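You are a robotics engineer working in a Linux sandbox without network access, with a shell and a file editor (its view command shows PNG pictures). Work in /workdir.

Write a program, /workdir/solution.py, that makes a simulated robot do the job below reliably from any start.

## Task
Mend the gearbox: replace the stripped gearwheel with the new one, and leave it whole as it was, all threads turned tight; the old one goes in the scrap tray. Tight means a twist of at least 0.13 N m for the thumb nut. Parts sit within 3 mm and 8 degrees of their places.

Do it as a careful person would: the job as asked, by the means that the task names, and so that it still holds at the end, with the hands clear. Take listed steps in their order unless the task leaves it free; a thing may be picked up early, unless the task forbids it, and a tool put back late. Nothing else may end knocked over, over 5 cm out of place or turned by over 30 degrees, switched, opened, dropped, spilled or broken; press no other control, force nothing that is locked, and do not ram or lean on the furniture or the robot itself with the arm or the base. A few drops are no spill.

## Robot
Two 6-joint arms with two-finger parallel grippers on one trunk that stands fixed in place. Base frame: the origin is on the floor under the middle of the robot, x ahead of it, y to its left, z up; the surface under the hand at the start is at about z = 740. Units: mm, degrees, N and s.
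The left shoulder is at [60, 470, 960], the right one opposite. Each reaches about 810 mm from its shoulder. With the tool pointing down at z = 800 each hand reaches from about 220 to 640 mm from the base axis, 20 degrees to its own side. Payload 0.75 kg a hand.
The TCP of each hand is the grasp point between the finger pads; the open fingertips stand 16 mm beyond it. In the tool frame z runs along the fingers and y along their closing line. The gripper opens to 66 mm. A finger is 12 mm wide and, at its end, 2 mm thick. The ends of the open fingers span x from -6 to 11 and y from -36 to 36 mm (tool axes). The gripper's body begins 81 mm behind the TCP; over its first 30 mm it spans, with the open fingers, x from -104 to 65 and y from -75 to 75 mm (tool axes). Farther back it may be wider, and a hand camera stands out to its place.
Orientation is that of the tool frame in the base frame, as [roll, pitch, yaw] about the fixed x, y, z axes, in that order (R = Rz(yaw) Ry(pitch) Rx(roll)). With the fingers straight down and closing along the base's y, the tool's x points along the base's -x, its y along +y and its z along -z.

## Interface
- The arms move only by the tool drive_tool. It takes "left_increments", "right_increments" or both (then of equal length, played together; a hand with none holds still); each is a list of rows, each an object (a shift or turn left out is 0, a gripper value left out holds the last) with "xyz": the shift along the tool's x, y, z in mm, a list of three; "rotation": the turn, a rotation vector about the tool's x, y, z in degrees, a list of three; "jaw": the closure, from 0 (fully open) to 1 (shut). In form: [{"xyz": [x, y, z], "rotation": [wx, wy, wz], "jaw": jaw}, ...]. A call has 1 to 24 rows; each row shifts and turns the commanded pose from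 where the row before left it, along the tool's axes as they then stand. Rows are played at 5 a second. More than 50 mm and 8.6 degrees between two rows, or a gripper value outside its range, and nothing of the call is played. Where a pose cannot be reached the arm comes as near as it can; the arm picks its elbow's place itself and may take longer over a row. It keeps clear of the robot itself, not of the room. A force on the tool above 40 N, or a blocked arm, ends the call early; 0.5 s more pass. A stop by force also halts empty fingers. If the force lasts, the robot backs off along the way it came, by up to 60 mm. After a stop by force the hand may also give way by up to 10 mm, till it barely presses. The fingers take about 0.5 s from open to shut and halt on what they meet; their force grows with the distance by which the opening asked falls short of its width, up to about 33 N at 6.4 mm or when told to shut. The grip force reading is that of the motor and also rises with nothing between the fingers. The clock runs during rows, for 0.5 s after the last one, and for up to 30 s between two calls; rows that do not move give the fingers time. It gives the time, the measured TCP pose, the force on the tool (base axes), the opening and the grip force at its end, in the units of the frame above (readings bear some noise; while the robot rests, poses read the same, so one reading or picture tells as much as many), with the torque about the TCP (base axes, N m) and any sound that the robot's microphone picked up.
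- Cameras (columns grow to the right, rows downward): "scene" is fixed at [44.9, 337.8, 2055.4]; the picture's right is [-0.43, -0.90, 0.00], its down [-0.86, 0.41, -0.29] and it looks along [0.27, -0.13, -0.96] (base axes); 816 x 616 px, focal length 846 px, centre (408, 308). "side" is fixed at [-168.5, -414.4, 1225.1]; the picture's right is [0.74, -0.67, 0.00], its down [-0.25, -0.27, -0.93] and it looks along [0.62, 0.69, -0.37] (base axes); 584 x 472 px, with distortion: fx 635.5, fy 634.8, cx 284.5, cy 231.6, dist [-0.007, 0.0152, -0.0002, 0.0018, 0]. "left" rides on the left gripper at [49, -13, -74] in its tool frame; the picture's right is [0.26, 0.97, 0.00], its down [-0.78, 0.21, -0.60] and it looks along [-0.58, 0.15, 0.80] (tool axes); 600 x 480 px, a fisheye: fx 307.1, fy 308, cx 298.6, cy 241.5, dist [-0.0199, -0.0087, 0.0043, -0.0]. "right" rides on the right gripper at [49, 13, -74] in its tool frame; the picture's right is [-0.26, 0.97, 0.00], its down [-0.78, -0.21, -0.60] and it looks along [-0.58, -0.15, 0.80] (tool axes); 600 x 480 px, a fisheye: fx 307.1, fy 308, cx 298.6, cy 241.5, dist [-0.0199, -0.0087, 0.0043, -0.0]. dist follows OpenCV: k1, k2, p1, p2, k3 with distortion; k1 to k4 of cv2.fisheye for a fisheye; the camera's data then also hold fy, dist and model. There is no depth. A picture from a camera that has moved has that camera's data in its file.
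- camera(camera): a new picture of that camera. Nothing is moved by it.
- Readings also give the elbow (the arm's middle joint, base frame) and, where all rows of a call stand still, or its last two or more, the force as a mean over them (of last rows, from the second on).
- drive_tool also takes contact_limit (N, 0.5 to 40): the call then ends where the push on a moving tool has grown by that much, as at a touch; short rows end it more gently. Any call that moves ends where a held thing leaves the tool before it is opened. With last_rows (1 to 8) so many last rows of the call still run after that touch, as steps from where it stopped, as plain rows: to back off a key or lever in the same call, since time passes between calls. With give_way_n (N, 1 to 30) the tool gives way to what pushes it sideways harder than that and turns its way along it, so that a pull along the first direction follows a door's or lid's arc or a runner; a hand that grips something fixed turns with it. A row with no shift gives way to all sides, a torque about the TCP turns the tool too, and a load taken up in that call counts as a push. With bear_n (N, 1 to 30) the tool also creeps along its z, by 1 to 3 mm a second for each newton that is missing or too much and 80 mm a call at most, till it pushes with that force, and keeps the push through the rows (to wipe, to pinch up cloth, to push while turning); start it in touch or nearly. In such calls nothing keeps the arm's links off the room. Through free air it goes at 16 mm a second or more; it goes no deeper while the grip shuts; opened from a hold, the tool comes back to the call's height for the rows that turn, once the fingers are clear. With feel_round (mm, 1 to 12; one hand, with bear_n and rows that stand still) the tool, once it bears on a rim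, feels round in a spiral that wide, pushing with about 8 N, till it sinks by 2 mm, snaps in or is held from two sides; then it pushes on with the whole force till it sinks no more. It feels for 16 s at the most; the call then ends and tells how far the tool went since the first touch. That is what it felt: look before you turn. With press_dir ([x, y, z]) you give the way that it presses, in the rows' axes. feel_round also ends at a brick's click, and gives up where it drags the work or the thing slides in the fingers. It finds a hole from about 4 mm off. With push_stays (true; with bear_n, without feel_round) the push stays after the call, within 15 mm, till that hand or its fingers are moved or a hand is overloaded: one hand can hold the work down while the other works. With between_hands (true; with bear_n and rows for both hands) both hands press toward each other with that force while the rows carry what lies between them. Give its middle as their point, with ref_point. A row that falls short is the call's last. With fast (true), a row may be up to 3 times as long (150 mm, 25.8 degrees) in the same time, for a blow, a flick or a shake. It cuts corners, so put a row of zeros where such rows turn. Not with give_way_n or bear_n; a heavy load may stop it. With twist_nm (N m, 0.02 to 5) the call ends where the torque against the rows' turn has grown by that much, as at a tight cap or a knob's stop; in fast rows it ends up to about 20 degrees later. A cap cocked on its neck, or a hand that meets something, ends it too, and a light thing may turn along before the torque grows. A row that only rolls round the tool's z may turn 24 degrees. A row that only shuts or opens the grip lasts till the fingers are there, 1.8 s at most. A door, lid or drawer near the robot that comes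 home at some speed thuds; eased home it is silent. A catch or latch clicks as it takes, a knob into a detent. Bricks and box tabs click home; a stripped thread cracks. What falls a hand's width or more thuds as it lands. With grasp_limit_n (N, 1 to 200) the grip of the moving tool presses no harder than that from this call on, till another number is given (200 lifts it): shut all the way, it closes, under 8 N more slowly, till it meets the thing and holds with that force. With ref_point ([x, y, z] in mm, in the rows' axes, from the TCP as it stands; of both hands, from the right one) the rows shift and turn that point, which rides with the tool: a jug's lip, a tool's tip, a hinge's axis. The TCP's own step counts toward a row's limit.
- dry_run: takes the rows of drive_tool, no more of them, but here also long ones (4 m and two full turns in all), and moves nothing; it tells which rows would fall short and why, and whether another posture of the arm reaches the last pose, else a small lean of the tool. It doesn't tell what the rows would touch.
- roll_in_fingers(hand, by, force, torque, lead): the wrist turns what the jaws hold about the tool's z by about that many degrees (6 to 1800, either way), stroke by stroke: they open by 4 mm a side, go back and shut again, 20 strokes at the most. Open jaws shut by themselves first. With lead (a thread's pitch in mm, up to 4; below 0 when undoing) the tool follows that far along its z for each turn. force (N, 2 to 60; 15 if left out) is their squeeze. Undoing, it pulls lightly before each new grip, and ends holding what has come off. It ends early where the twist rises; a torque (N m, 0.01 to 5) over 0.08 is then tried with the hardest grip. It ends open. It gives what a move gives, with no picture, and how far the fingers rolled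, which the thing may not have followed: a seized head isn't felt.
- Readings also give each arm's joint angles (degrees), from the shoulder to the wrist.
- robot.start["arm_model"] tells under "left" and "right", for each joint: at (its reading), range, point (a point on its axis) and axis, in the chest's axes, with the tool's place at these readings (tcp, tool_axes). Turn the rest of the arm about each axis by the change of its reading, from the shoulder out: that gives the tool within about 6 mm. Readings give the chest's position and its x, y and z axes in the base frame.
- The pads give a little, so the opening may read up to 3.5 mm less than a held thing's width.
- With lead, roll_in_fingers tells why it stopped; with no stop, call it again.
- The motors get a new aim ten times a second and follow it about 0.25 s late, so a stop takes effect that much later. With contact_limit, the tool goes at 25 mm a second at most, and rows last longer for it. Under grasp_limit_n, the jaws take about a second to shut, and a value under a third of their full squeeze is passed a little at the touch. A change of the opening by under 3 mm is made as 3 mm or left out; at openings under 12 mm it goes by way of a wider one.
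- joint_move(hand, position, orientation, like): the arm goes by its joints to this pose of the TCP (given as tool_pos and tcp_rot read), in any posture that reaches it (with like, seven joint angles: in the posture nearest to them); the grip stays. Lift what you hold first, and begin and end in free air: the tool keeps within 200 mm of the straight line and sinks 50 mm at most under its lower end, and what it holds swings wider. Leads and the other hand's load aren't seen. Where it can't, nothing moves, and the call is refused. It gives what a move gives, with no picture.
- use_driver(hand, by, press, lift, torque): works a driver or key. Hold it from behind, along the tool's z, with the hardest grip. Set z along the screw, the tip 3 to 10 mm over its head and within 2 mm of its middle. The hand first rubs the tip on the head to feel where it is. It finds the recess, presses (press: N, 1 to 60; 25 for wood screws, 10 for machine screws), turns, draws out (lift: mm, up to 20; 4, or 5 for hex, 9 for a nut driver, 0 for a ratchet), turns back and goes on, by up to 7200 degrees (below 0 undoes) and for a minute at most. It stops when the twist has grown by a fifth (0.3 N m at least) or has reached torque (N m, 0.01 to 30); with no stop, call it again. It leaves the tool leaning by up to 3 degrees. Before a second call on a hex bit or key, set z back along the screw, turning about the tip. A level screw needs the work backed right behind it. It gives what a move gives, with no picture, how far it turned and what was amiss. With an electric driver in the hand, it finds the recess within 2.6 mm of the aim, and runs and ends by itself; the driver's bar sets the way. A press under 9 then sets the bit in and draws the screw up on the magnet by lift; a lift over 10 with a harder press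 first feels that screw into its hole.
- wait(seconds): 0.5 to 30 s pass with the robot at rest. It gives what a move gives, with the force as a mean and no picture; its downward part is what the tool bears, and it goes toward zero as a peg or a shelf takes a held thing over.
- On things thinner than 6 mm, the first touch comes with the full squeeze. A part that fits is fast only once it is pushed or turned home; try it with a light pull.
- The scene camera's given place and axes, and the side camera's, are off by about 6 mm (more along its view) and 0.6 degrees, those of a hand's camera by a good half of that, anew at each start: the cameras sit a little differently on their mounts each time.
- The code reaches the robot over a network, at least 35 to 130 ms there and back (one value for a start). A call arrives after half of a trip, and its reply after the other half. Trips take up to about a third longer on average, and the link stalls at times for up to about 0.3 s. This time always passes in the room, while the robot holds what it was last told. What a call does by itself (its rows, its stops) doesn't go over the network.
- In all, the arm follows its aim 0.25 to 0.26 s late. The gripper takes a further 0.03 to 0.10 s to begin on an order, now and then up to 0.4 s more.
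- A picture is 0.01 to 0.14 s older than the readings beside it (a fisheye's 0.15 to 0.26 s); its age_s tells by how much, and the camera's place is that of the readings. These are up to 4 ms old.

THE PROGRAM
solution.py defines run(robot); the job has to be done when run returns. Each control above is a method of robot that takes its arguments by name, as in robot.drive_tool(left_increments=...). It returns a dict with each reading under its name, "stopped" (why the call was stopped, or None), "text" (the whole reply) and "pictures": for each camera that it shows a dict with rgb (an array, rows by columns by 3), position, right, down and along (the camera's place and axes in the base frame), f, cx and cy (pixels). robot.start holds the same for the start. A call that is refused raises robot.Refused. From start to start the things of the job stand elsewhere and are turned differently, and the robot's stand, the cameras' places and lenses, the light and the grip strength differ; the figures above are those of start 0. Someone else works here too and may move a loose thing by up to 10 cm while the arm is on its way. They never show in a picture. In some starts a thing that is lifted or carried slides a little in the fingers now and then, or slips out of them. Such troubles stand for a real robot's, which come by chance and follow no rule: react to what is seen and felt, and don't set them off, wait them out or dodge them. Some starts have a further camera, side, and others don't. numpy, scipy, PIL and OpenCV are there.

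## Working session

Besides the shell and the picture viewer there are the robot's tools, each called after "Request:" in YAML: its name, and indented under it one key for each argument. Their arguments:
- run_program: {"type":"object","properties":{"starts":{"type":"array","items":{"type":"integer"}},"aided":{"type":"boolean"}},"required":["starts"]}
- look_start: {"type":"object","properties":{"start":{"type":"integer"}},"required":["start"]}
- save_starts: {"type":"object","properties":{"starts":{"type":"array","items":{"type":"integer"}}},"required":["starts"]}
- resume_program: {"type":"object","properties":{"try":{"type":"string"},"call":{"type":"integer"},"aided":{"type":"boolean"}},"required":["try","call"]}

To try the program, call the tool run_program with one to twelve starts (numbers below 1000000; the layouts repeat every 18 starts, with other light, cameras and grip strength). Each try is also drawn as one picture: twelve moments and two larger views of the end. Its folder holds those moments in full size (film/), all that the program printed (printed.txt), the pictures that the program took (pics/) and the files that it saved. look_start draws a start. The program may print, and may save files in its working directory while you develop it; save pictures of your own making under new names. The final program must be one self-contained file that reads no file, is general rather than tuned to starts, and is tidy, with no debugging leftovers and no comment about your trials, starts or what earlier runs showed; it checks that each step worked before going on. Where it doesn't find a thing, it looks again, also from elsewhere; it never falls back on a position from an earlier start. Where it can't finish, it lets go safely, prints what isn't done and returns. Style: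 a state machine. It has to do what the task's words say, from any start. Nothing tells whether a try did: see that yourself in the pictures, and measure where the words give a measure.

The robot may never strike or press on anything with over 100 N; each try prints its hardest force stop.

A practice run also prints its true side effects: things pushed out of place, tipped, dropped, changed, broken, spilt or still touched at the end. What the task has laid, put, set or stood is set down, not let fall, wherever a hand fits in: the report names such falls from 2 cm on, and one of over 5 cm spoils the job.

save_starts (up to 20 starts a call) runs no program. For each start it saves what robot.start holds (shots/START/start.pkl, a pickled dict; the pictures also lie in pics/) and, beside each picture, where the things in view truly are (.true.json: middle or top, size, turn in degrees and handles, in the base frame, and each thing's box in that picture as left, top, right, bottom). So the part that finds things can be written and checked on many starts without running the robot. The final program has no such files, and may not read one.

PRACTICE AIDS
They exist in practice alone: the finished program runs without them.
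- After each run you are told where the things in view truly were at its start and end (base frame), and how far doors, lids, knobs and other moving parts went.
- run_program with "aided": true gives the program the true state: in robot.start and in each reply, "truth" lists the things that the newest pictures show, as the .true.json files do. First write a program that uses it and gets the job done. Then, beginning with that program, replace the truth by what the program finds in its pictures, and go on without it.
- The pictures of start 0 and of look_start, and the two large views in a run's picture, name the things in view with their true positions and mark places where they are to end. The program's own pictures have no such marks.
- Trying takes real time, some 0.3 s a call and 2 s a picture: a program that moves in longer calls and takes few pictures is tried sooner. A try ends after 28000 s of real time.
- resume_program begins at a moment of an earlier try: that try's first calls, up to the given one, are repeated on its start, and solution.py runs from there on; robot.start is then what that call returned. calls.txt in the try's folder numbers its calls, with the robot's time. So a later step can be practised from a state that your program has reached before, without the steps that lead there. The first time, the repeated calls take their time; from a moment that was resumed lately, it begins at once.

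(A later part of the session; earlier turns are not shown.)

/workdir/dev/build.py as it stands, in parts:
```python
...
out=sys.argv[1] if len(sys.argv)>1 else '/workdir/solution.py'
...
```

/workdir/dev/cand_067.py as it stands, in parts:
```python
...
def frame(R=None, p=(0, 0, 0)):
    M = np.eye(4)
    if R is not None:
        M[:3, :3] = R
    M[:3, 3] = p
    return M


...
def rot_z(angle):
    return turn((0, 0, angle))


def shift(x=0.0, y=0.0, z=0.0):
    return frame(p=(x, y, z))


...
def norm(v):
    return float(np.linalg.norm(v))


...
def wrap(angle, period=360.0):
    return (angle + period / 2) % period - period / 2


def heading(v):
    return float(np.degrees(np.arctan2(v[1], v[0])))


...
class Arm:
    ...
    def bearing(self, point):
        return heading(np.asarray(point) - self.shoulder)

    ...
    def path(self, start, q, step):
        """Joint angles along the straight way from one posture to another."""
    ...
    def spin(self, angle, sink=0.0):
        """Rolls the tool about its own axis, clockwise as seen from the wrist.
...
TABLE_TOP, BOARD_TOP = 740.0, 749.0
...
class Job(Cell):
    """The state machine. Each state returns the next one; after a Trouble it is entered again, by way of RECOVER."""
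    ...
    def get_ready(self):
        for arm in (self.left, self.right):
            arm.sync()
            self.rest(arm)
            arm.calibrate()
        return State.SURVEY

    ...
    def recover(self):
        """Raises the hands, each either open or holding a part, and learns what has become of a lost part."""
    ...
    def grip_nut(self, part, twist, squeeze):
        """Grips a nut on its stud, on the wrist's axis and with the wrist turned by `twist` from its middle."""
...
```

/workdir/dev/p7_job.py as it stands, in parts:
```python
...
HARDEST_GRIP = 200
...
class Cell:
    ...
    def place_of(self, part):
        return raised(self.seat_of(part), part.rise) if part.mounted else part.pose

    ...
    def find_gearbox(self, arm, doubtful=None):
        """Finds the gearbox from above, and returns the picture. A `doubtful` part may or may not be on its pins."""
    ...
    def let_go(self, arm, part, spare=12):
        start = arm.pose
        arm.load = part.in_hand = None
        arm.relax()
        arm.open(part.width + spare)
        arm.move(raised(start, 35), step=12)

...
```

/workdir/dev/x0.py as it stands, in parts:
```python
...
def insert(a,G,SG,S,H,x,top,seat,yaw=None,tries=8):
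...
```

```bash
cd /workdir; for s in 199 200 201 202 203 204 205 206 207 208 209 210; do echo -n "$s: "; tail -1 runs/068_start$s/calls.txt; done; awk '$2>830' runs/068_start200/calls.txt | awk '{printf "%s:%s:%s ", $1,$2,substr($4,1,1)} END{print ""}' | fold -w 200;  ls runs/068_start200/pics | grep png | tr '\n' ' ' | tail -c 700; grep -h "verify\|VERIFY" -r runs/048_start9[1-9]/printed.txt | head -30
```

```text
199: 589 969.4 s drive_tool
200: 736 1155.4 s drive_tool
201: 552 905.8 s drive_tool
202: 635 1077.6 s drive_tool
203: 695 1131.9 s drive_tool
204: 631 1030.2 s drive_tool
205: 520 912.8 s drive_tool
206: 650 1087.8 s drive_tool
207: 577 955.8 s drive_tool
208: 700 1120.3 s drive_tool
209: 596 976.2 s drive_tool
210: 594 985.9 s drive_tool
496:830.1:d 497:830.3:c 498:831.3:d 499:832.6:d 500:834.6:d 501:834.8:c 502:837.5:d 503:837.6:c 504:843.9:d 505:845.6:d 506:847.0:d 507:847.1:c 508:849.6:d 509:849.7:c 510:851.8:d 511:853.6:d 512:857.
8:d 513:858.6:d 514:859.9:d 515:863.9:d 516:864.0:c 517:866.0:d 518:867.9:d 519:872.1:d 520:872.9:d 521:874.2:d 522:878.2:d 523:878.3:c 524:880.8:d 525:885.1:d 526:885.9:d 527:887.1:d 528:891.2:d 529:
891.3:c 530:893.1:d 531:895.0:d 532:899.2:d 533:900.0:d 534:901.2:d 535:905.3:d 536:905.4:c 537:907.4:d 538:909.0:d 539:910.8:d 540:915.1:d 541:915.9:d 542:917.1:d 543:921.1:d 544:921.2:c 545:923.2:d 
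546:924.6:d 547:926.5:d 548:930.7:d 549:931.5:d 550:932.7:d 551:936.7:d 552:936.8:c 553:938.7:d 554:939.9:d 555:940.9:d 556:942.0:d 557:943.0:d 558:944.0:d 559:945.0:d 560:946.1:d 561:947.1:d 562:948.
1:d 563:949.2:d 564:950.2:d 565:951.2:d 566:952.0:d 567:953.3:d 568:954.7:d 569:954.8:c 570:956.5:d 571:957.5:d 572:958.6:d 573:959.6:d 574:960.6:d 575:961.6:d 576:962.7:d 577:963.7:d 578:964.7:d 579:
965.8:d 580:966.8:d 581:967.8:d 582:968.9:d 583:969.9:d 584:970.9:d 585:972.0:d 586:973.0:d 587:973.8:d 588:975.0:d 589:976.5:d 590:976.6:c 591:978.3:d 592:979.3:d 593:980.4:d 594:981.4:d 595:982.4:d 
596:983.4:d 597:984.5:d 598:985.5:d 599:986.5:d 600:987.5:d 601:988.6:d 602:989.6:d 603:990.6:d 604:991.6:d 605:992.7:d 606:993.7:d 607:994.7:d 608:995.5:d 609:996.8:d 610:998.2:d 611:998.3:c 612:999.
9:d 613:1000.9:d 614:1002.0:d 615:1003.0:d 616:1004.0:d 617:1005.0:d 618:1006.1:d 619:1007.1:d 620:1008.1:d 621:1009.1:d 622:1010.2:d 623:1011.2:d 624:1012.2:d 625:1013.2:d 626:1014.3:d 627:1015.3:d 6
28:1016.3:d 629:1017.2:d 630:1018.4:d 631:1019.8:d 632:1020.0:c 633:1021.6:d 634:1022.6:d 635:1023.6:d 636:1024.7:d 637:1025.7:d 638:1026.7:d 639:1027.7:d 640:1028.9:d 641:1030.0:d 642:1031.0:d 643:10
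32.0:d 644:1033.0:d 645:1034.1:d 646:1035.1:d 647:1036.1:d 648:1037.1:d 649:1038.2:d 650:1039.0:d 651:1040.2:d 652:1041.7:d 653:1041.8:c 654:1043.9:d 655:1045.1:d 656:1046.1:d 657:1047.2:d 658:1048.2:
d 659:1049.2:d 660:1050.2:d 661:1051.2:d 662:1052.3:d 663:1053.3:d 664:1054.3:d 665:1055.4:d 666:1056.4:d 667:1057.4:d 668:1058.4:d 669:1059.5:d 670:1060.5:d 671:1061.5:d 672:1062.3:d 673:1063.5:d 674
:1066.4:d 675:1067.2:d 676:1068.2:d 677:1071.5:d 678:1071.6:c 679:1077.9:d 680:1079.6:d 681:1081.1:d 682:1081.2:c 683:1083.5:d 684:1083.7:c 685:1085.8:d 686:1087.0:d 687:1088.0:d 688:1089.2:d 689:1090
.2:d 690:1091.3:d 691:1092.3:d 692:1093.3:d 693:1094.3:d 694:1095.4:d 695:1096.4:d 696:1097.4:d 697:1098.5:d 698:1099.5:d 699:1100.5:d 700:1101.5:d 701:1102.6:d 702:1103.4:d 703:1104.7:d 704:1105.7:d 
705:1105.8:c 706:1107.8:d 707:1109.0:d 708:1110.1:d 709:1111.1:d 710:1112.2:d 711:1113.0:d 712:1114.2:d 713:1116.3:d 714:1118.3:d 715:1118.4:c 716:1121.3:d 717:1121.4:c 718:1124.3:d 719:1124.5:c 720:1
126.9:d 721:1127.0:c 722:1130.2:d 723:1130.3:c 724:1132.5:d 725:1132.6:c 726:1135.1:d 727:1136.3:d 728:1138.3:d 729:1141.8:d 730:1143.7:d 731:1144.6:d 732:1146.0:d 733:1148.0:d 734:1150.0:d 735:1150.2
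:c 736:1155.4:d 
2_left.png 369_left.png 372_left.png 384_left.png 387_left.png 390_left.png 392_left.png 396_left.png 398_left.png 403_left.png 405_left.png 413_left.png 422_left.png 429_left.png 436_left.png 444_left.png 451_left.png 485_left.png 511_left.png 526_left.png 530_left.png 532_left.png 537_left.png 539_left.png 542_left.png 544_left.png 547_left.png 549_left.png 553_left.png 555_left.png 560_left.png 562_left.png 569_left.png 576_left.png 583_left.png 590_left.png 598_left.png 606_left.png 624_left.png 645_left.png 667_left.png 688_left.png 710_left.png 735_left.png 739_left.png 741_left.png 763_left.png 773_left.png 775_left.png 777_left.png 779_left.png 781_left.png 783_left.png 793_left.png 
```

```bash
cd /workdir; sed -n 1,60p dev/dev.py; grep -n "class \|def __init__" dev/p4_parts.py dev/p5_find.py dev/p6_hand.py dev/p7_job.py; sed -n '/^class Part/,/^[a-zA-Z]/p' dev/p4_parts.py; sed -n '/def __init__/,/^    def [a-z]/p' dev/p5_find.py dev/p6_hand.py dev/p7_job.py; grep -rh "VERIFY" runs/048_start9[12]/ --include=*.txt --include=*.log | head
```

```text
from p8_states import *
import devlog,pickle,os,time,glob
class Rob:
    def __init__(s,r,n=0): s.r=r;s.n=n;s.start=r.start;s.Refused=r.Refused;s.clock=0
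    def __getattr__(s,k):
        f=getattr(s.r,k)
        def g(**kw):
            s.n+=1;x=f(**kw);s.clock=x.get('clock',s.clock)
            if k=='camera': devlog.STATE['truth']=[t for t in x.get('truth',[]) if t['name'] in ('thumb nut','bearing bar','gearwheel','stripped gearwheel')]
            t=[l for l in x['text'].split('\n') if 'sound' in l.lower() or 'heard' in l.lower()]
            if t or x.get('stopped'): note('  !!',s.n,s.clock,x.get('stopped'),t)
            if x.get('stopped'): print('!!',s.n,x.get('stopped')[:90],t)
            return x
        return g
def truth(job,*names):
    T=job.robot.camera(camera='scene').get('truth',[])
    note('  TRUE',[(t['name'],t['centre'],t['yaw'],t['tilt']) for t in T if t['name'] in names])
def checkpoint(job,tag=None):
    r=job.robot;tag=tag or job.state.name
    note('==',tag,'call',r.n,'clock',r.clock)
    if job.state.name=='RECOVER': truth(job,'thumb nut','gearbox bed','bearing bar','gearwheel','stripped gearwheel','scrap tray')
    job.robot=job.left.robot=job.right.robot=None
    pickle.dump((job,r.n,[k for k in r.start['pictures']]),open('ck_%04d_%s.pkl'%(r.n,tag),'wb'))
    job.robot=job.left.robot=job.right.robot=r
    if job.state.name in STOP: raise SystemExit('stop')
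Job.checkpoint=checkpoint
STOP=[]
def start(robot,stop=()):
    STOP[:]=stop
    job=Job(Rob(robot))
    try: job.run()
    except SystemExit as e: print('EXIT',e)
def restore(robot,run,call):
    job,n,cams=pickle.load(open(glob.glob('/workdir/runs/%s*/ck_%04d_*.pkl'%(run,call))[0],'rb'))
    job.__dict__.setdefault('failed_grasps',[])
    r=Rob(robot,n);r.start=dict(robot.start,pictures=dict.fromkeys(cams));job.robot=job.left.robot=job.right.robot=r
    return job
def resume(robot,run,call,stop=()):
    STOP[:]=stop
    try: restore(robot,run,call).run()
    except SystemExit as e: print('EXIT',e)
# ---- deliberate drops, to practise recovery
def dropper(p,names=None,limit=2,seed=None):
    rng=np.random.default_rng(seed);orig=Arm.drive;st=dict(n=0)
    def drive(arm,rows,**o):
        part=arm.load
        if part and len(rows)>4 and st['n']<limit and (names is None or any(n in part.name for n in names)) and rng.random()<p*len(rows)/10:
            st['n']+=1;k=int(rng.integers(1,len(rows)))
            orig(arm,rows[:k],**o)
            orig(arm,[{'jaw':jaw_for(part.width+8)},{}]);orig(arm,[{'jaw':1.0},{}])
            T=arm.robot.camera(camera='scene').get('truth',[])
            note('DROP',part.name,'from',(arm.pose@part.in_hand)[:3,3],[(t['name'],t['centre'],t['tilt']) for t in T if 'centre' in t and t['name'] in('thumb nut','gearbox bed','bearing bar','gearwheel','stripped gearwheel')])
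            if arm.opening<part.width-5: raise Trouble('dropped on purpose')
            return orig(arm,rows[k:],**o)
        return orig(arm,rows,**o)
    Arm.drive=drive
# ---- juggling: drop parts at many places and put them upright again
TN={'left thumb nut':'thumb nut','right thumb nut':'thumb nut','new gearwheel':'gearwheel','bearing bar':'bearing bar','stripped gearwheel':'stripped gearwheel'}
def true_of(job,part):
    T=job.robot.camera(camera='scene').get('truth',[])
dev/p5_find.py:10:class Look:
dev/p5_find.py:151:class FreeSpace:
dev/p5_find.py:155:    def __init__(self, centre):
dev/p7_job.py:27:class Part:
dev/p7_job.py:93:class Cell:
dev/p7_job.py:96:    def __init__(self, robot):
    def __init__(self, centre):
        self.grid = level_grid(centre, 44, self.CELL, TABLE_TOP)
        self.bare = np.zeros(self.grid.shape[:2], bool)
        self.barred = np.zeros_like(self.bare)

    def update(self, picture, hiding=()):
    def __init__(self, robot):
        self.robot = robot
        self.left, self.right = Arm(robot, "left"), Arm(robot, "right")
        self.nuts = [nut("left thumb nut", -STUD_X), nut("right thumb nut", STUD_X)]
        self.bar = Part("bearing bar", bar_solids(), BAR_UNDERSIDE, None, BAR_LOOK, 21.3, 4.5, 30, 0.0, BAR_SEAT, STUD_TOP)
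        self.old_gear = gear("stripped gearwheel", OLD_GEAR_LOOK, True)
        self.new_gear = gear("new gearwheel", NEW_GEAR_LOOK, False)
        self.parts = self.nuts + [self.bar, self.old_gear, self.new_gear]
        self.table = FreeSpace((400, self.left.shoulder[1] - 30))
        self.board = self.box = self.tray = None
        self.errand = None  # an arm, and the part that it is to fetch for the other one
        self.failed_grasps = []

    def other(self, arm):
VERIFY left thumb nut 1 0.23 0.00/0.00:1 0.11/0.21:0 0.18/0.21:0 0.17/0.24:-2 0.16/0.26:-3 0.20/0.30:-4 0.27/0.34:-5
VERIFY right thumb nut -1 0.24 0.00/0.00:0 0.08/0.14:1 0.12/0.18:2 0.15/0.22:3 0.11/0.17:5 0.12/0.19:6 0.12/0.16:8 0.10/0.19:9 0.08/0.13:11 0.08/0.12:14 0.07/0.09:16 0.03/0.07:19 0.07/0.07:22 -0.00/0.06:27 0.03/0.06:29 -0.03/0.02:33 -0.02/0.04:36 0.03/0.07:38 -0.01/0.04:42 0.01/0.06:45 -0.01/0.02:48 0.00/0.03:51 0.00/0.02:54 -0.02/0.04:57 -0.03/0.02:60
VERIFY left thumb nut 1 0.23 0.00/0.00:0 0.15/0.16:0 0.21/0.23:-1 0.20/0.22:-2 0.27/0.31:-3 0.20/0.27:-4 0.20/0.29:-5 0.21/0.26:-5 0.17/0.24:-5 0.17/0.25:-6 0.07/0.13:-6 0.10/0.11:-6 0.07/0.11:-6
VERIFY right thumb nut -1 0.25 0.00/0.00:0 0.11/0.16:0 0.12/0.22:0 0.04/0.12:0 0.11/0.16:0 0.08/0.13:1 0.12/0.14:1 0.05/0.11:1 0.01/0.07:1 0.13/0.13:1 0.07/0.14:1 0.18/0.26:2 0.15/0.16:4 0.16/0.17:7 0.15/0.17:10 0.10/0.17:13 0.05/0.12:16 0.11/0.11:19 0.05/0.10:22 0.05/0.06:25 0.03/0.09:29 0.03/0.03:32 0.02/0.07:36 0.03/0.02:39 0.02/0.04:42
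```

```bash
cd /workdir; cat > dev/gauge.py <<'EOF'
from cand_067 import *
def gauge(robot, ways):
    job=Job(robot);arm=job.left
    job.get_ready()
    T=robot.camera(camera='scene')['truth']
    bed=next(t for t in T if t['name'] in ('gearbox bed','bearing bar'))
    job.box=frame(rot_z(bed['yaw']),(bed['centre'][0],bed['centre'][1],BOARD_TOP))
    job.board=job.box.copy();job.tray=shift(450,-200,BOARD_TOP)
    for g,on in((job.old_gear,False),(job.new_gear,True)):
        g.mounted=on
    job.old_gear.pose=shift(450,-200,BOARD_TOP)
    job.find_gearbox(arm)
    def angle(part):
        T=robot.camera(camera='left').get('truth',[])
        bed=[t for t in T if t['name'] in('gearbox bed','bearing bar')];P=job.place_of(part)[:2,3]
        n=[t for t in T if t['name']=='thumb nut' and norm(np.array(t['centre'][:2])-P)<40]
        return n[0]['yaw']-bed[0]['yaw'] if n and bed else np.nan
    for part,way in zip(job.nuts,ways):
        try:
            across=heading(job.box[:3,0])+20*way-arm.bearing(job.place_of(part)[:3,3])
            job.find_gearbox(arm);a0=angle(part)
            job.grip_nut(part,wrap(across,180),HARDEST_GRIP);out=[];t0=arm.torque
            for k in range(10 if way>0 else 24):
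                arm.spin(1.5*way if k<8 else 3*way)
                out.append((abs(arm.torque),wrap(angle(part)-a0)))
                if out[-1][0]>0.33: break
            print('GAUGE',part.name,'on' if way>0 else 'undo','rest %.2f |'%t0,' '.join('%.2f:%.0f'%o for o in out))
            job.let_go(arm,part,16)
        except Trouble as t: print('GAUGE trouble',t);job.recover()
EOF
sed -n 20,62p dev/p7_job.py
cat > solution.py <<'EOF'
import sys;sys.path.insert(0,'/workdir/dev')
import gauge
def run(robot): gauge.gauge(robot,(-1,-1))
EOF
cd dev; python -c "import gauge"
```

```text
HARDEST_GRIP = 200
OUT_OF_REACH = 600  # the cost of a grasp that is not even tried
TRAY_SOLIDS = [Solid(0, 0, 0, 22, (50, 50))]
TRAY_FLOOR = 4.0


@dataclass(eq=False)
class Part:
    """A part of the gearbox. It is mounted, in a hand, or lies loose at `pose`."""
    name: str
    shape: list
    underside: list
    boss: object
    look: Look
    width: float
    pinch_height: float
    squeeze: float
    x: float = 0.0
    seat: float = 0.0
    guide_top: float = 0.0
    mounted: bool = True
    rise: float = 0.0
    turns_left: float = 0.0
    pose: object = None
    in_hand: object = None
    parking: object = None
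    put_away: bool = False
    fallen: bool = False

    @property
    def solids(self):
        return self.shape + self.underside if self.fallen else self.shape

    @property
    def thread(self):
        return THREAD_LENGTH if self.look is NUT_LOOK else 0.0

    def slipped_on(self):
        """Notes that it has been slid onto its pins, as far as it goes without turning."""
        self.mounted, self.rise, self.turns_left = True, self.thread, self.thread / THREAD_PITCH

    @property
    def round(self):
```

Request:
resume_program:
  try: "runs/068_start200"
  call: 736
  aided: true

```text
start 200: the program ran to its end; ended at 1284 s after 153 calls; force stops 0; side effects: none; picture: runs/069_start200/film.png
truly, at the start (base frame, mm): gearbox bed middle [351.0, 24.0, 799.0], turned -75.0 degrees; idler gear middle [346.0, 41.0, 809.0], turned -75.0 degrees; gearwheel middle [490.0, 142.0, 757.0], turned -158.0 degrees; bearing bar middle [351.0, 24.0, 831.0], turned -75.0 degrees; thumb nut middle [334.0, 84.0, 843.0], turned -75.0 degrees; thumb nut middle [367.0, -35.0, 843.0], turned -75.0 degrees; stripped gearwheel middle [355.0, 8.0, 817.0], turned -75.0 degrees; scrap top [417.0, -156.0, 753.0], turned -91.0 degrees; scrap tray middle [417.0, -156.0, 760.0], turned -91.0 degrees; gearbox work board middle [381.0, 13.0, 744.0], turned -91.0 degrees; gearbox leaflet middle [665.0, 92.0, 873.0], turned -95.0 degrees; blue club t-shirt middle [464.0, -465.0, 775.0], its own corners (two of the hem, then the upper outer ends) [[489.0, -525.0, 741.0], [441.0, -474.0, 741.0], [475.0, -359.0, 741.0], [503.0, -440.0, 741.0]], the middle of its top edge [486.0, -449.0, 817.0], 17% lying open
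truly, at the end (base frame, mm): gearbox bed middle [347.0, 29.0, 799.0], turned -73.0 degrees; idler gear middle [342.0, 45.0, 809.0], turned -74.0 degrees; gearwheel middle [352.0, 12.0, 817.0], turned -129.0 degrees; bearing bar middle [348.0, 28.0, 831.0], turned -73.0 degrees; thumb nut middle [330.0, 88.0, 843.0], turned -89.0 degrees; thumb nut middle [365.0, -31.0, 843.0], turned -60.0 degrees; stripped gearwheel middle [416.0, -156.0, 761.0], turned -111.0 degrees; scrap top [417.0, -156.0, 753.0], turned -91.0 degrees; gearbox work board middle [381.0, 13.0, 744.0], turned -91.0 degrees; scrap tray middle [417.0, -156.0, 760.0], turned -91.0 degrees; blue club t-shirt middle [464.0, -465.0, 775.0], its own corners (two of the hem, then the upper outer ends) [[489.0, -525.0, 741.0], [441.0, -474.0, 741.0], [475.0, -359.0, 741.0], [503.0, -440.0, 741.0]], the middle of its top edge [486.0, -449.0, 817.0], 17% lying open; gearbox leaflet middle [665.0, 92.0, 873.0], turned -95.0 degrees
GAUGE left thumb nut undo rest -0.00 | 0.15:1 0.24:1 0.20:3 0.25:4 0.19:6 0.18:7 0.23:9 0.15:11 0.18:13 0.19:17 0.17:20 0.04:23 0.11:26 0.10:29 0.10:32 0.09:35 0.04:38 0.08:41 0.09:44 0.06:47 0.02:50 0.03:53 0.01:56 0.01:59
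GAUGE right thumb nut undo rest 0.02 | 0.21:0 0.23:1 0.21:1 0.14:1 0.18:2 0.22:2 0.21:3 0.22:4 0.19:8 0.17:11 0.11:14 0.13:17 0.10:20 0.09:23 0.05:26 0.04:29 0.05:32 0.07:36 0.00:39 0.03:42 0.06:45 0.02:48 0.04:50 0.03:54
```

Request:
resume_program:
  try: "runs/067_start198"
  call: 599
  aided: true

```text
start 198: the program ran to its end; ended at 1070 s after 148 calls; force stops 0; side effects: none; picture: runs/070_start198/film.png
truly, at the start (base frame, mm): gearbox bed middle [357.0, 122.0, 799.0], turned -65.0 degrees; idler gear middle [350.0, 137.0, 809.0], turned -65.0 degrees; gearwheel middle [414.0, 327.0, 757.0], turned 135.0 degrees; bearing bar middle [357.0, 122.0, 831.0], turned -65.0 degrees; thumb nut middle [330.0, 178.0, 843.0], turned -65.0 degrees; thumb nut middle [383.0, 66.0, 843.0], turned -65.0 degrees; stripped gearwheel middle [364.0, 106.0, 817.0], turned -65.0 degrees; scrap top [445.0, -42.0, 753.0], turned 149.0 degrees; scrap tray middle [445.0, -42.0, 760.0], turned 149.0 degrees; gearbox work board middle [388.0, 107.0, 744.0], turned -81.0 degrees; gearbox leaflet middle [704.0, 207.0, 873.0], turned -97.0 degrees
truly, at the end (base frame, mm): gearbox bed middle [351.0, 130.0, 799.0], turned -70.0 degrees; idler gear middle [346.0, 146.0, 809.0], turned -71.0 degrees; gearwheel middle [357.0, 114.0, 817.0], turned 160.0 degrees; bearing bar middle [351.0, 130.0, 831.0], turned -70.0 degrees; thumb nut middle [331.0, 189.0, 843.0], turned -14.0 degrees; thumb nut middle [372.0, 72.0, 843.0], turned 16.0 degrees; stripped gearwheel middle [436.0, -31.0, 761.0], turned -68.0 degrees; scrap top [445.0, -42.0, 753.0], turned 149.0 degrees; gearbox work board middle [389.0, 107.0, 744.0], turned -81.0 degrees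; scrap tray middle [445.0, -42.0, 760.0], turned 149.0 degrees; blue club t-shirt middle [514.0, -415.0, 775.0], its own corners (two of the hem, then the upper outer ends) [[538.0, -475.0, 741.0], [491.0, -424.0, 741.0], [525.0, -309.0, 741.0], [553.0, -390.0, 741.0]], the middle of its top edge [536.0, -399.0, 817.0], 17% lying open; gearbox leaflet middle [704.0, 207.0, 873.0], turned -97.0 degrees
GAUGE left thumb nut undo rest 0.01 | 0.16:0 0.16:2 0.18:3 0.14:5 0.19:6 0.13:8 0.20:9 0.14:11 0.08:14 0.10:17 0.10:20 0.08:23 0.02:27 0.11:29 0.04:33 0.03:36 0.05:39 0.06:42 0.00:45 0.02:49 0.02:51 0.01:54 0.03:57 0.01:60
GAUGE right thumb nut undo rest -0.01 | 0.10:0 0.18:2 0.15:3 0.15:4 0.15:6 0.18:6 0.18:7 0.13:9 0.14:12 0.13:15 0.03:18 0.05:21 0.08:24 0.06:27 0.06:30 0.05:33 0.04:36 0.03:39 0.02:42 0.07:45 0.04:48 0.05:51 0.03:54 0.00:58
```

Request:
resume_program:
  try: "runs/068_start201"
  call: 552
  aided: true

```text
start 201: the program ran to its end; ended at 1022 s after 151 calls; force stops 0; side effects: none; picture: runs/071_start201/film.png
truly, at the start (base frame, mm): gearbox bed middle [337.0, 58.0, 799.0], turned -82.0 degrees; idler gear middle [335.0, 75.0, 809.0], turned -82.0 degrees; gearwheel middle [460.0, 145.0, 757.0], turned 149.0 degrees; bearing bar middle [337.0, 58.0, 831.0], turned -82.0 degrees; thumb nut middle [329.0, 120.0, 843.0], turned -82.0 degrees; thumb nut middle [346.0, -3.0, 843.0], turned -82.0 degrees; stripped gearwheel middle [340.0, 42.0, 817.0], turned -82.0 degrees; scrap top [417.0, -159.0, 753.0], turned 156.0 degrees; gearbox work board middle [391.0, -10.0, 744.0], turned -82.0 degrees; scrap tray middle [417.0, -159.0, 760.0], turned 156.0 degrees; gearbox leaflet middle [702.0, 39.0, 873.0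], turned -95.0 degrees
truly, at the end (base frame, mm): gearbox bed middle [336.0, 60.0, 799.0], turned -82.0 degrees; idler gear middle [333.0, 77.0, 809.0], turned -82.0 degrees; gearwheel middle [338.0, 43.0, 817.0], turned 163.0 degrees; bearing bar middle [335.0, 61.0, 831.0], turned -82.0 degrees; thumb nut middle [327.0, 122.0, 843.0], turned -137.0 degrees; thumb nut middle [345.0, -1.0, 843.0], turned -162.0 degrees; stripped gearwheel middle [419.0, -158.0, 761.0], turned -121.0 degrees; scrap top [418.0, -159.0, 753.0], turned 156.0 degrees; gearbox work board middle [392.0, -10.0, 744.0], turned -82.0 degrees; scrap tray middle [418.0, -159.0, 760.0], turned 156.0 degrees; blue club t-shirt middle [464.0, -465.0, 775.0], its own corners (two of the hem, then the upper outer ends) [[488.0, -525.0, 741.0], [441.0, -474.0, 741.0], [475.0, -359.0, 741.0], [503.0, -440.0, 741.0]], the middle of its top edge [486.0, -449.0, 817.0], 17% lying open; gearbox leaflet middle [702.0, 39.0, 873.0], turned -95.0 degrees
GAUGE left thumb nut undo rest -0.04 | 0.08:0 0.21:1 0.23:2 0.23:3 0.19:5 0.21:7 0.14:9 0.21:10 0.17:13 0.11:16 0.08:20 0.12:22 0.08:25 0.06:28 0.02:32 0.07:34 0.07:37 0.01:41 0.01:44 0.07:47 0.03:50 0.03:53 0.05:57 0.06:60
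GAUGE right thumb nut undo rest 0.04 | 0.17:1 0.20:1 0.18:3 0.19:4 0.19:6 0.19:7 0.15:9 0.12:10 0.14:13 0.13:17 0.12:20 0.05:23 0.10:26 0.08:29 0.06:32 0.04:35 0.05:38 0.05:41 0.08:44 0.03:47 0.00:50 0.03:53 0.04:56 0.05:59
```

Request:
resume_program:
  try: "runs/068_start199"
  call: 589
  aided: true

```text
start 199: the program ran to its end; ended at 1083 s after 139 calls; force stops 0; side effects: none; picture: runs/072_start199/film.png
truly, at the start (base frame, mm): gearbox bed middle [343.0, 23.0, 799.0], turned -62.0 degrees; idler gear middle [335.0, 38.0, 809.0], turned -62.0 degrees; gearwheel middle [495.0, 170.0, 753.0], turned -170.0 degrees; bearing bar middle [343.0, 23.0, 831.0], turned -62.0 degrees; thumb nut middle [314.0, 78.0, 843.0], turned -62.0 degrees; thumb nut middle [372.0, -32.0, 843.0], turned -62.0 degrees; stripped gearwheel middle [351.0, 8.0, 817.0], turned -62.0 degrees; scrap top [419.0, -137.0, 753.0], turned -113.0 degrees; gearbox work board middle [389.0, 4.0, 744.0], turned -78.0 degrees; scrap tray middle [419.0, -137.0, 760.0], turned -113.0 degrees; gearbox leaflet middle [719.0, -9.0, 873.0], turned -91.0 degrees
truly, at the end (base frame, mm): gearbox bed middle [349.0, 24.0, 799.0], turned -59.0 degrees; idler gear middle [340.0, 39.0, 809.0], turned -59.0 degrees; gearwheel middle [358.0, 10.0, 817.0], turned -55.0 degrees; bearing bar middle [348.0, 24.0, 831.0], turned -59.0 degrees; thumb nut middle [317.0, 78.0, 843.0], turned -63.0 degrees; thumb nut middle [381.0, -29.0, 843.0], turned -90.0 degrees; stripped gearwheel middle [420.0, -139.0, 761.0], turned -128.0 degrees; scrap top [419.0, -138.0, 753.0], turned -113.0 degrees; gearbox work board middle [390.0, 3.0, 744.0], turned -78.0 degrees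; scrap tray middle [419.0, -138.0, 760.0], turned -113.0 degrees; blue club t-shirt middle [514.0, -465.0, 775.0], its own corners (two of the hem, then the upper outer ends) [[538.0, -525.0, 741.0], [491.0, -474.0, 741.0], [525.0, -359.0, 741.0], [553.0, -440.0, 741.0]], the middle of its top edge [536.0, -449.0, 817.0], 17% lying open; gearbox leaflet middle [719.0, -9.0, 873.0], turned -91.0 degrees
GAUGE left thumb nut undo rest 0.04 | 0.13:0 0.14:0 0.18:1 0.19:2 0.16:3 0.13:4 0.18:6 0.21:7 0.11:11 0.15:13 0.09:16 0.12:19 0.11:23 0.03:25 0.05:29 0.06:32 0.03:35 0.06:38 0.04:41 0.02:44 0.03:47 0.03:50 0.06:53 0.01:56
GAUGE right thumb nut undo rest 0.25 | 0.28:0 0.16:-1 0.14:-1 0.01:0 0.01:1 0.03:2 0.05:3 0.05:3 0.14:3 0.21:5 0.17:7 0.14:10 0.12:13 0.10:16 0.12:19 0.22:21 0.39:22
```

```bash
cd /workdir; sed -n 1,60p dev/p4_parts.py; sed -n '/^def nut(/,/^def [a-z]/p' dev/p7_job.py; grep -n "PINCH\b *=\|ROLL_FRICTION *=\|EASY_REACH.*=" dev/p?_*.py
```

```text
from p3_arm import *
# ------------------------------------------------------------------ the parts, in mm

TABLE_TOP, BOARD_TOP = 740.0, 749.0
STUD_X, STUD_TOP = 62.0, 101.0
PIN_X, PIN_TOP = 17.0, 83.5
PLATE_TOP = 48.35
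GEAR_SEAT, BAR_SEAT, NUT_SEAT = 60.0, 77.0, 87.0
THREAD_LENGTH, THREAD_PITCH = 6.0, 1.0
UNSEEN = (0, 0, 0, 0)


def disc(x, y, z, radius, weight=1.0, under=False):
    return Solid(x, y, z, z, radius, (weight, 0, 0, 0), under=under)


def nut_solids(x=0.0, z=0.0):
    return [Solid(x, 0, z + 4.7, z + 13.3, 13.15, (0, 0, 0.5, 0.5)),
            disc(x, 0, z + 14, 12.35, 1.5), disc(x, 0, z + 14, 3.2, 2)]


def bar_solids(z=0.0):
    return [Solid(0, 0, z, z + 10, (72.6, 10.6), (1, 0.4, 0.6, 1))] \
        + [disc(x, 0, z + 10, 2.55) for x in (-PIN_X, PIN_X)] + [disc(x, 0, z + 10, 3.3) for x in (-STUD_X, STUD_X)]


def gear_solids(x=0.0, z=0.0, weight=1.0):
    return [Solid(x, 0, z, z + 10.2, 24.9, (weight, 0.7 * weight, 0, 0), tooth=3.1),
            Solid(x, 0, z + 10.2, z + 16, 7.75, (0.5, 0.5, 0.5, 0)), disc(x, 0, z + 16, 2.3, 2 * weight)]


# What shows of a part only once it has fallen over.
NUT_COLLAR = Solid(0, 0, 0, 4, 6.9, (1, 0.7, 0.7, 0))
NUT_UNDERSIDE = [NUT_COLLAR, disc(0, 0, 4, 12.35, 1.5, True), disc(0, 0, 0, 3.3, 2, True)]
BAR_UNDERSIDE = [disc(hole.at[0], 0, 0, hole.half, 1, True) for hole in bar_solids()[1:]]
GEAR_UNDERSIDE = [Solid(0, 0, 0, 10.2, 24.9, (0, 0, 0.5, 0.5), tooth=3.1), disc(0, 0, 0, 2.3, 2, True)]


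def gearbox_solids(gear, bar, nuts):
    """The gearbox about the middle of its foot, x toward the gearwheel; `nuts` maps a stud to its nut's rise."""
    solids = [Solid(0, 0, 0, 8.6, (78, 36), (1, 0.2, 1, 1)), Solid(0, 0, 46.7, PLATE_TOP, (71.57, 29.55), (1, 0.5, 0.5, 0)),
              Solid(-PIN_X, 0, 50, 58, 22.0, (0.3, 0, 0, 0), tooth=3.1), Solid(-PIN_X, 0, 58, 71, 11, UNSEEN),
              Solid(-46, 0, 50, 58, 7.1, (0.3, 0, 0, 0), tooth=3.1),
              Solid(PIN_X, 0, PLATE_TOP, GEAR_SEAT, 5.87, (1, 0.5, 0.5, 0.5))]
    solids += [disc(i * 64.6, j * 22.3, PLATE_TOP, 3.2, 0.3) for i in (1, -1) for j in (1, -1)]
    for x in (-STUD_X, STUD_X):
        solids.append(Solid(x, 0, PLATE_TOP, BAR_SEAT, 5.22, (1, 1, 1, 1)))
        if x in nuts:
            solids += nut_solids(x, NUT_SEAT + nuts[x])
        else:
            solids += [Solid(x, 0, BAR_SEAT, STUD_TOP - 0.7, 2.92, (1, 0, 0, 1)), disc(x, 0, STUD_TOP, 2.0)]
    if gear:
        solids += gear_solids(PIN_X, GEAR_SEAT, 0.3)
    if bar:
        return solids + bar_solids(BAR_SEAT)[:3]
    for x in (-PIN_X, PIN_X):
        solids += [Solid(x, 0, GEAR_SEAT, PIN_TOP - 0.7, 2.3, (0, 0, 0, 1)), disc(x, 0, PIN_TOP, 1.47, 1.5)]
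    return solids
def nut(name, x):
    return Part(name, nut_solids(), NUT_UNDERSIDE, NUT_COLLAR, NUT_LOOK, 25.5, 7.0, 15, x, NUT_SEAT, STUD_TOP)


def gear(name, look, mounted):
dev/p3_arm.py:14:ROLL_FRICTION = 0.05  # N m
dev/p6_hand.py:4:PINCH = np.array([1.0, 0.0, 12.5])  # where the pads take a thing, in tool axes
dev/p7_job.py:12:EASY_REACH, LEANING_REACH = 548.0, 635.0
```

```bash
cd /workdir; grep -h "VERIFY" runs/048_start*/*.txt | cut -c1-330; ls runs/048_start91; cat dev/devlog.py
```

```text
VERIFY left thumb nut 1 0.23 0.00/0.00:0 0.11/0.19:0 0.16/0.22:-1 0.23/0.30:-1 0.14/0.16:-1 0.20/0.24:-2 0.20/0.27:-2 0.07/0.09:-2 0.17/0.21:-2 0.13/0.21:-2 0.27/0.27:-3
VERIFY right thumb nut -1 0.25 0.00/0.00:0 0.08/0.20:0 0.12/0.20:1 0.14/0.17:1 0.12/0.21:1 0.10/0.14:1 0.09/0.13:2 0.16/0.23:2 0.15/0.19:3 0.14/0.17:5 0.14/0.18:8 0.09/0.17:12 0.05/0.10:14 0.06/0.10:17 0.08/0.13:19 0.05/0.10:22 0.02/0.02:26 0.03/0.03:28 0.02/0.05:33 0.00/0.08:36 0.00/0.04:39 0.02/0.06:42 0.01/0.02:45 -0.05/0.03:
VERIFY left thumb nut 1 0.24 0.00/0.00:0 0.14/0.24:0 0.20/0.20:-1 0.17/0.20:-1 0.12/0.15:-1 0.11/0.19:-1 0.11/0.18:-1 0.06/0.07:-1 0.17/0.27:-2 0.19/0.28:-2 0.23/0.25:-3 0.25/0.32:-5 0.28/0.38:-6
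VERIFY right thumb nut -1 0.21 0.00/0.00:-1 0.14/0.18:-1 0.19/0.28:0 0.18/0.23:1 0.16/0.21:3 0.13/0.24:5 0.16/0.18:6 0.11/0.19:8 0.10/0.17:9 0.06/0.12:12 0.09/0.12:15 0.06/0.13:18 0.05/0.06:23 0.05/0.08:26 0.02/0.05:29 0.01/0.10:32 0.02/0.04:35 0.04/0.01:38 0.02/0.00:41 0.03/0.01:44 0.01/0.05:48 0.04/0.04:50 0.00/0.06:54 0.03/0.
VERIFY left thumb nut 1 0.24 0.00/0.00:0 0.14/0.20:0 0.18/0.26:-1 0.25/0.33:-2 0.19/0.30:-3 0.27/0.35:-3 0.22/0.25:-4 0.12/0.21:-4 0.18/0.23:-4 0.22/0.24:-5 0.09/0.16:-5 0.10/0.21:-5 0.06/0.09:-5
VERIFY right thumb nut -1 0.22 0.00/0.00:0 0.13/0.15:0 0.13/0.16:0 0.08/0.14:1 0.02/0.12:1 0.03/0.12:1 0.06/0.15:1 0.09/0.14:1 0.07/0.16:1 0.14/0.20:2 0.13/0.19:4 0.10/0.17:7 0.13/0.11:10 0.10/0.15:13 0.05/0.09:16 0.01/0.09:19 0.07/0.11:22 0.05/0.07:25 0.02/0.05:28 0.02/0.05:32 0.01/0.02:35 0.02/0.04:38 0.04/0.06:41 -0.04/0.01:4
VERIFY left thumb nut 1 0.23 0.00/0.00:1 0.11/0.21:0 0.18/0.21:0 0.17/0.24:-2 0.16/0.26:-3 0.20/0.30:-4 0.27/0.34:-5
VERIFY right thumb nut -1 0.24 0.00/0.00:0 0.08/0.14:1 0.12/0.18:2 0.15/0.22:3 0.11/0.17:5 0.12/0.19:6 0.12/0.16:8 0.10/0.19:9 0.08/0.13:11 0.08/0.12:14 0.07/0.09:16 0.03/0.07:19 0.07/0.07:22 -0.00/0.06:27 0.03/0.06:29 -0.03/0.02:33 -0.02/0.04:36 0.03/0.07:38 -0.01/0.04:42 0.01/0.06:45 -0.01/0.02:48 0.00/0.03:51 0.00/0.02:54 -0.
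VERIFY left thumb nut 1 0.23 0.00/0.00:0 0.15/0.16:0 0.21/0.23:-1 0.20/0.22:-2 0.27/0.31:-3 0.20/0.27:-4 0.20/0.29:-5 0.21/0.26:-5 0.17/0.24:-5 0.17/0.25:-6 0.07/0.13:-6 0.10/0.11:-6 0.07/0.11:-6
VERIFY right thumb nut -1 0.25 0.00/0.00:0 0.11/0.16:0 0.12/0.22:0 0.04/0.12:0 0.11/0.16:0 0.08/0.13:1 0.12/0.14:1 0.05/0.11:1 0.01/0.07:1 0.13/0.13:1 0.07/0.14:1 0.18/0.26:2 0.15/0.16:4 0.16/0.17:7 0.15/0.17:10 0.10/0.17:13 0.05/0.12:16 0.11/0.11:19 0.05/0.10:22 0.05/0.06:25 0.03/0.09:29 0.03/0.03:32 0.02/0.07:36 0.03/0.02:39 0
VERIFY left thumb nut 1 0.22 0.00/0.00:0 0.06/0.13:0 0.08/0.09:0 0.11/0.14:0 0.07/0.12:0 0.16/0.18:0 0.18/0.30:-1 0.18/0.25:-1 0.18/0.27:-2 0.20/0.28:-4 0.24/0.34:-6 0.20/0.35:-7 0.23/0.22:-7
VERIFY right thumb nut -1 0.22 0.00/0.00:0 0.11/0.17:0 0.11/0.18:1 0.06/0.15:1 0.11/0.09:1 0.06/0.11:1 0.11/0.15:2 0.10/0.15:2 0.11/0.19:2 0.11/0.22:4 0.10/0.19:7 0.10/0.15:10 0.09/0.15:13 0.07/0.14:16 0.05/0.09:19 0.03/0.07:22 0.03/0.13:25 0.02/0.10:28 0.05/0.09:30 -0.02/0.01:34 -0.02/0.12:37 -0.02/0.04:40 -0.02/0.03:43 0.02/0.
VERIFY left thumb nut 1 0.21 0.00/0.00:0 0.12/0.12:0 0.17/0.29:0 0.11/0.17:0 0.09/0.17:-1 0.07/0.11:-1 0.11/0.20:-1 0.10/0.19:-1 0.09/0.14:-1 0.13/0.19:-1 0.18/0.24:-2 0.23/0.28:-3 0.26/0.29:-4
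VERIFY right thumb nut -1 0.21 0.00/0.00:0 0.12/0.20:0 0.13/0.20:0 0.17/0.22:0 0.19/0.24:1 0.13/0.15:1 0.11/0.22:2 0.13/0.18:2 0.13/0.17:2 0.10/0.14:2 0.13/0.23:3 0.16/0.17:6 0.09/0.20:9 0.10/0.14:13 0.07/0.10:16 0.08/0.10:19 0.01/0.11:23 0.05/0.09:25 0.06/0.05:28 0.00/0.06:32 0.02/0.02:35 0.00/0.05:38 -0.02/0.04:41 0.02/0.03:43
VERIFY trouble the left thumb nut is not on its stud
VERIFY trouble the gearbox is not where it was
VERIFY left thumb nut 1 0.26 0.00/0.00:0 0.13/0.13:0 0.22/0.35:-1 0.24/0.35:-2 0.26/0.35:-3 0.23/0.37:-4 0.21/0.32:-4 0.30/0.40:-5
VERIFY trouble the fingers have missed the right thumb nut
VERIFY left thumb nut 1 0.23 0.00/0.00:0 0.01/0.09:0 0.15/0.22:0 0.13/0.18:0 0.15/0.23:0 0.19/0.29:-1 0.23/0.31:-1 0.15/0.21:-1 0.22/0.32:-2 0.24/0.37:-2 0.21/0.30:-3 0.17/0.29:-3 0.20/0.23:-3
VERIFY right thumb nut -1 0.22 0.00/0.00:0 0.08/0.12:0 0.20/0.26:0 0.19/0.22:1 0.17/0.26:1 0.13/0.21:1 0.11/0.17:2 0.13/0.21:2 0.12/0.13:2 0.08/0.14:2 0.11/0.14:2 0.14/0.24:3 0.14/0.25:3 0.15/0.19:6 0.15/0.19:9 0.11/0.12:12 0.07/0.07:15 0.06/0.10:18 0.08/0.13:21 0.04/0.05:24 0.05/0.04:27 0.00/0.04:31 0.03/0.06:33 0.03/0.04:36 0.
VERIFY left thumb nut 1 0.24 0.00/0.00:0 0.11/0.13:0 0.09/0.14:0 0.05/0.12:0 0.04/0.05:0 0.02/0.06:0 0.05/0.09:0 0.03/0.08:0 0.11/0.15:0 0.16/0.25:0 0.18/0.28:-1 0.15/0.21:-1 0.14/0.16:-1
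VERIFY right thumb nut -1 0.22 0.00/0.00:0 0.13/0.16:0 0.14/0.20:1 0.12/0.14:1 0.11/0.19:3 0.11/0.21:5 0.11/0.17:6 0.06/0.15:9 0.08/0.15:10 0.04/0.11:12 0.05/0.09:15 0.06/0.08:19 0.03/0.11:22 0.04/0.06:25 0.02/0.07:28 -0.03/0.01:31 0.00/0.03:34 -0.02/0.02:39 0.02/0.00:42 -0.00/0.03:45 -0.01/0.07:48 0.01/0.02:51 -0.00/0.06:55 0.0
VERIFY left thumb nut 1 0.23 0.00/0.00:0 0.09/0.10:0 0.10/0.13:0 0.07/0.14:0 0.12/0.16:0 0.16/0.20:0 0.20/0.27:0 0.19/0.23:-1 0.16/0.21:-1 0.14/0.20:-1 0.09/0.21:-2 0.09/0.18:-2 0.11/0.15:-1
VERIFY right thumb nut -1 0.26 0.00/0.00:0 0.08/0.12:0 0.10/0.17:1 0.07/0.18:1 0.14/0.18:1 0.15/0.22:1 0.15/0.28:3 0.12/0.21:4 0.15/0.23:5 0.12/0.20:8 0.08/0.09:11 0.06/0.15:14 0.05/0.09:17 0.09/0.10:20 0.01/0.06:23 0.00/0.08:26 0.01/0.06:30 0.01/0.03:33 -0.02/0.05:37 -0.01/0.05:39 -0.01/0.01:43 -0.05/0.02:46 -0.02/0.01:49 -0.02
calls.txt
ck_0000_GET_READY.pkl
ck_0016_SURVEY.pkl
ck_0027_DRAW_NEAR.pkl
ck_0069_REMOVE_NUTS.pkl
ck_0204_REMOVE_BAR.pkl
ck_0227_SCRAP_GEAR.pkl
ck_0261_FIT_GEAR.pkl
ck_0268_RECOVER.pkl
ck_0273_FIT_GEAR.pkl
ck_0321_FIT_BAR.pkl
ck_0351_FIT_NUTS.pkl
ck_0580_INSPECT.pkl
ck_0586_PUT_BACK.pkl
film
film.png
log.txt
moves.pkl
pics
printed.txt
shots
solution.py
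import numpy as np,pickle,os
np.set_printoptions(precision=2,suppress=True,linewidth=200)
STATE=dict(n=0,on=True,keep=True)
def note(*a):
    if STATE['on']:
        with open('log.txt','a') as f: print(*['%.2f'%x if isinstance(x,(float,np.floating)) else x for x in a],file=f)
def snap(tag,picture,arm=None,**kw):
    if not STATE['keep']: return
    import cv2
    STATE['n']+=1;os.makedirs('shots',exist_ok=True);p=picture
    d=dict(tag=tag,png=cv2.imencode('.png',p.rgb)[1],focal=p.focal,centre=p.centre,dist=p.dist,fisheye=p.fisheye,pose=p.pose,**kw)
    if arm is not None: d.update(mount=arm.mount,opening=arm.opening,read=arm.read,joints=arm.joints,offsets=arm.offsets.copy(),side=arm.side)
    pickle.dump(d,open('shots/%03d_%s.pkl'%(STATE['n'],tag),'wb'))
def record(arm,before,q,ways,step,learn):
    with open('moves.pkl','ab') as f: pickle.dump(dict(side=arm.side,before=before,q=q,after=arm.joints,way=ways[-1],n=len(ways),step=step,learn=learn,edge=arm.breakaway.copy(),load=arm.load and arm.load.name,reach=arm.reach(arm.read[:3,3]),err=(arm.read-arm.forward(q)[0])[:3,3]),f)
def TRUTH(): return STATE.get('truth')
```

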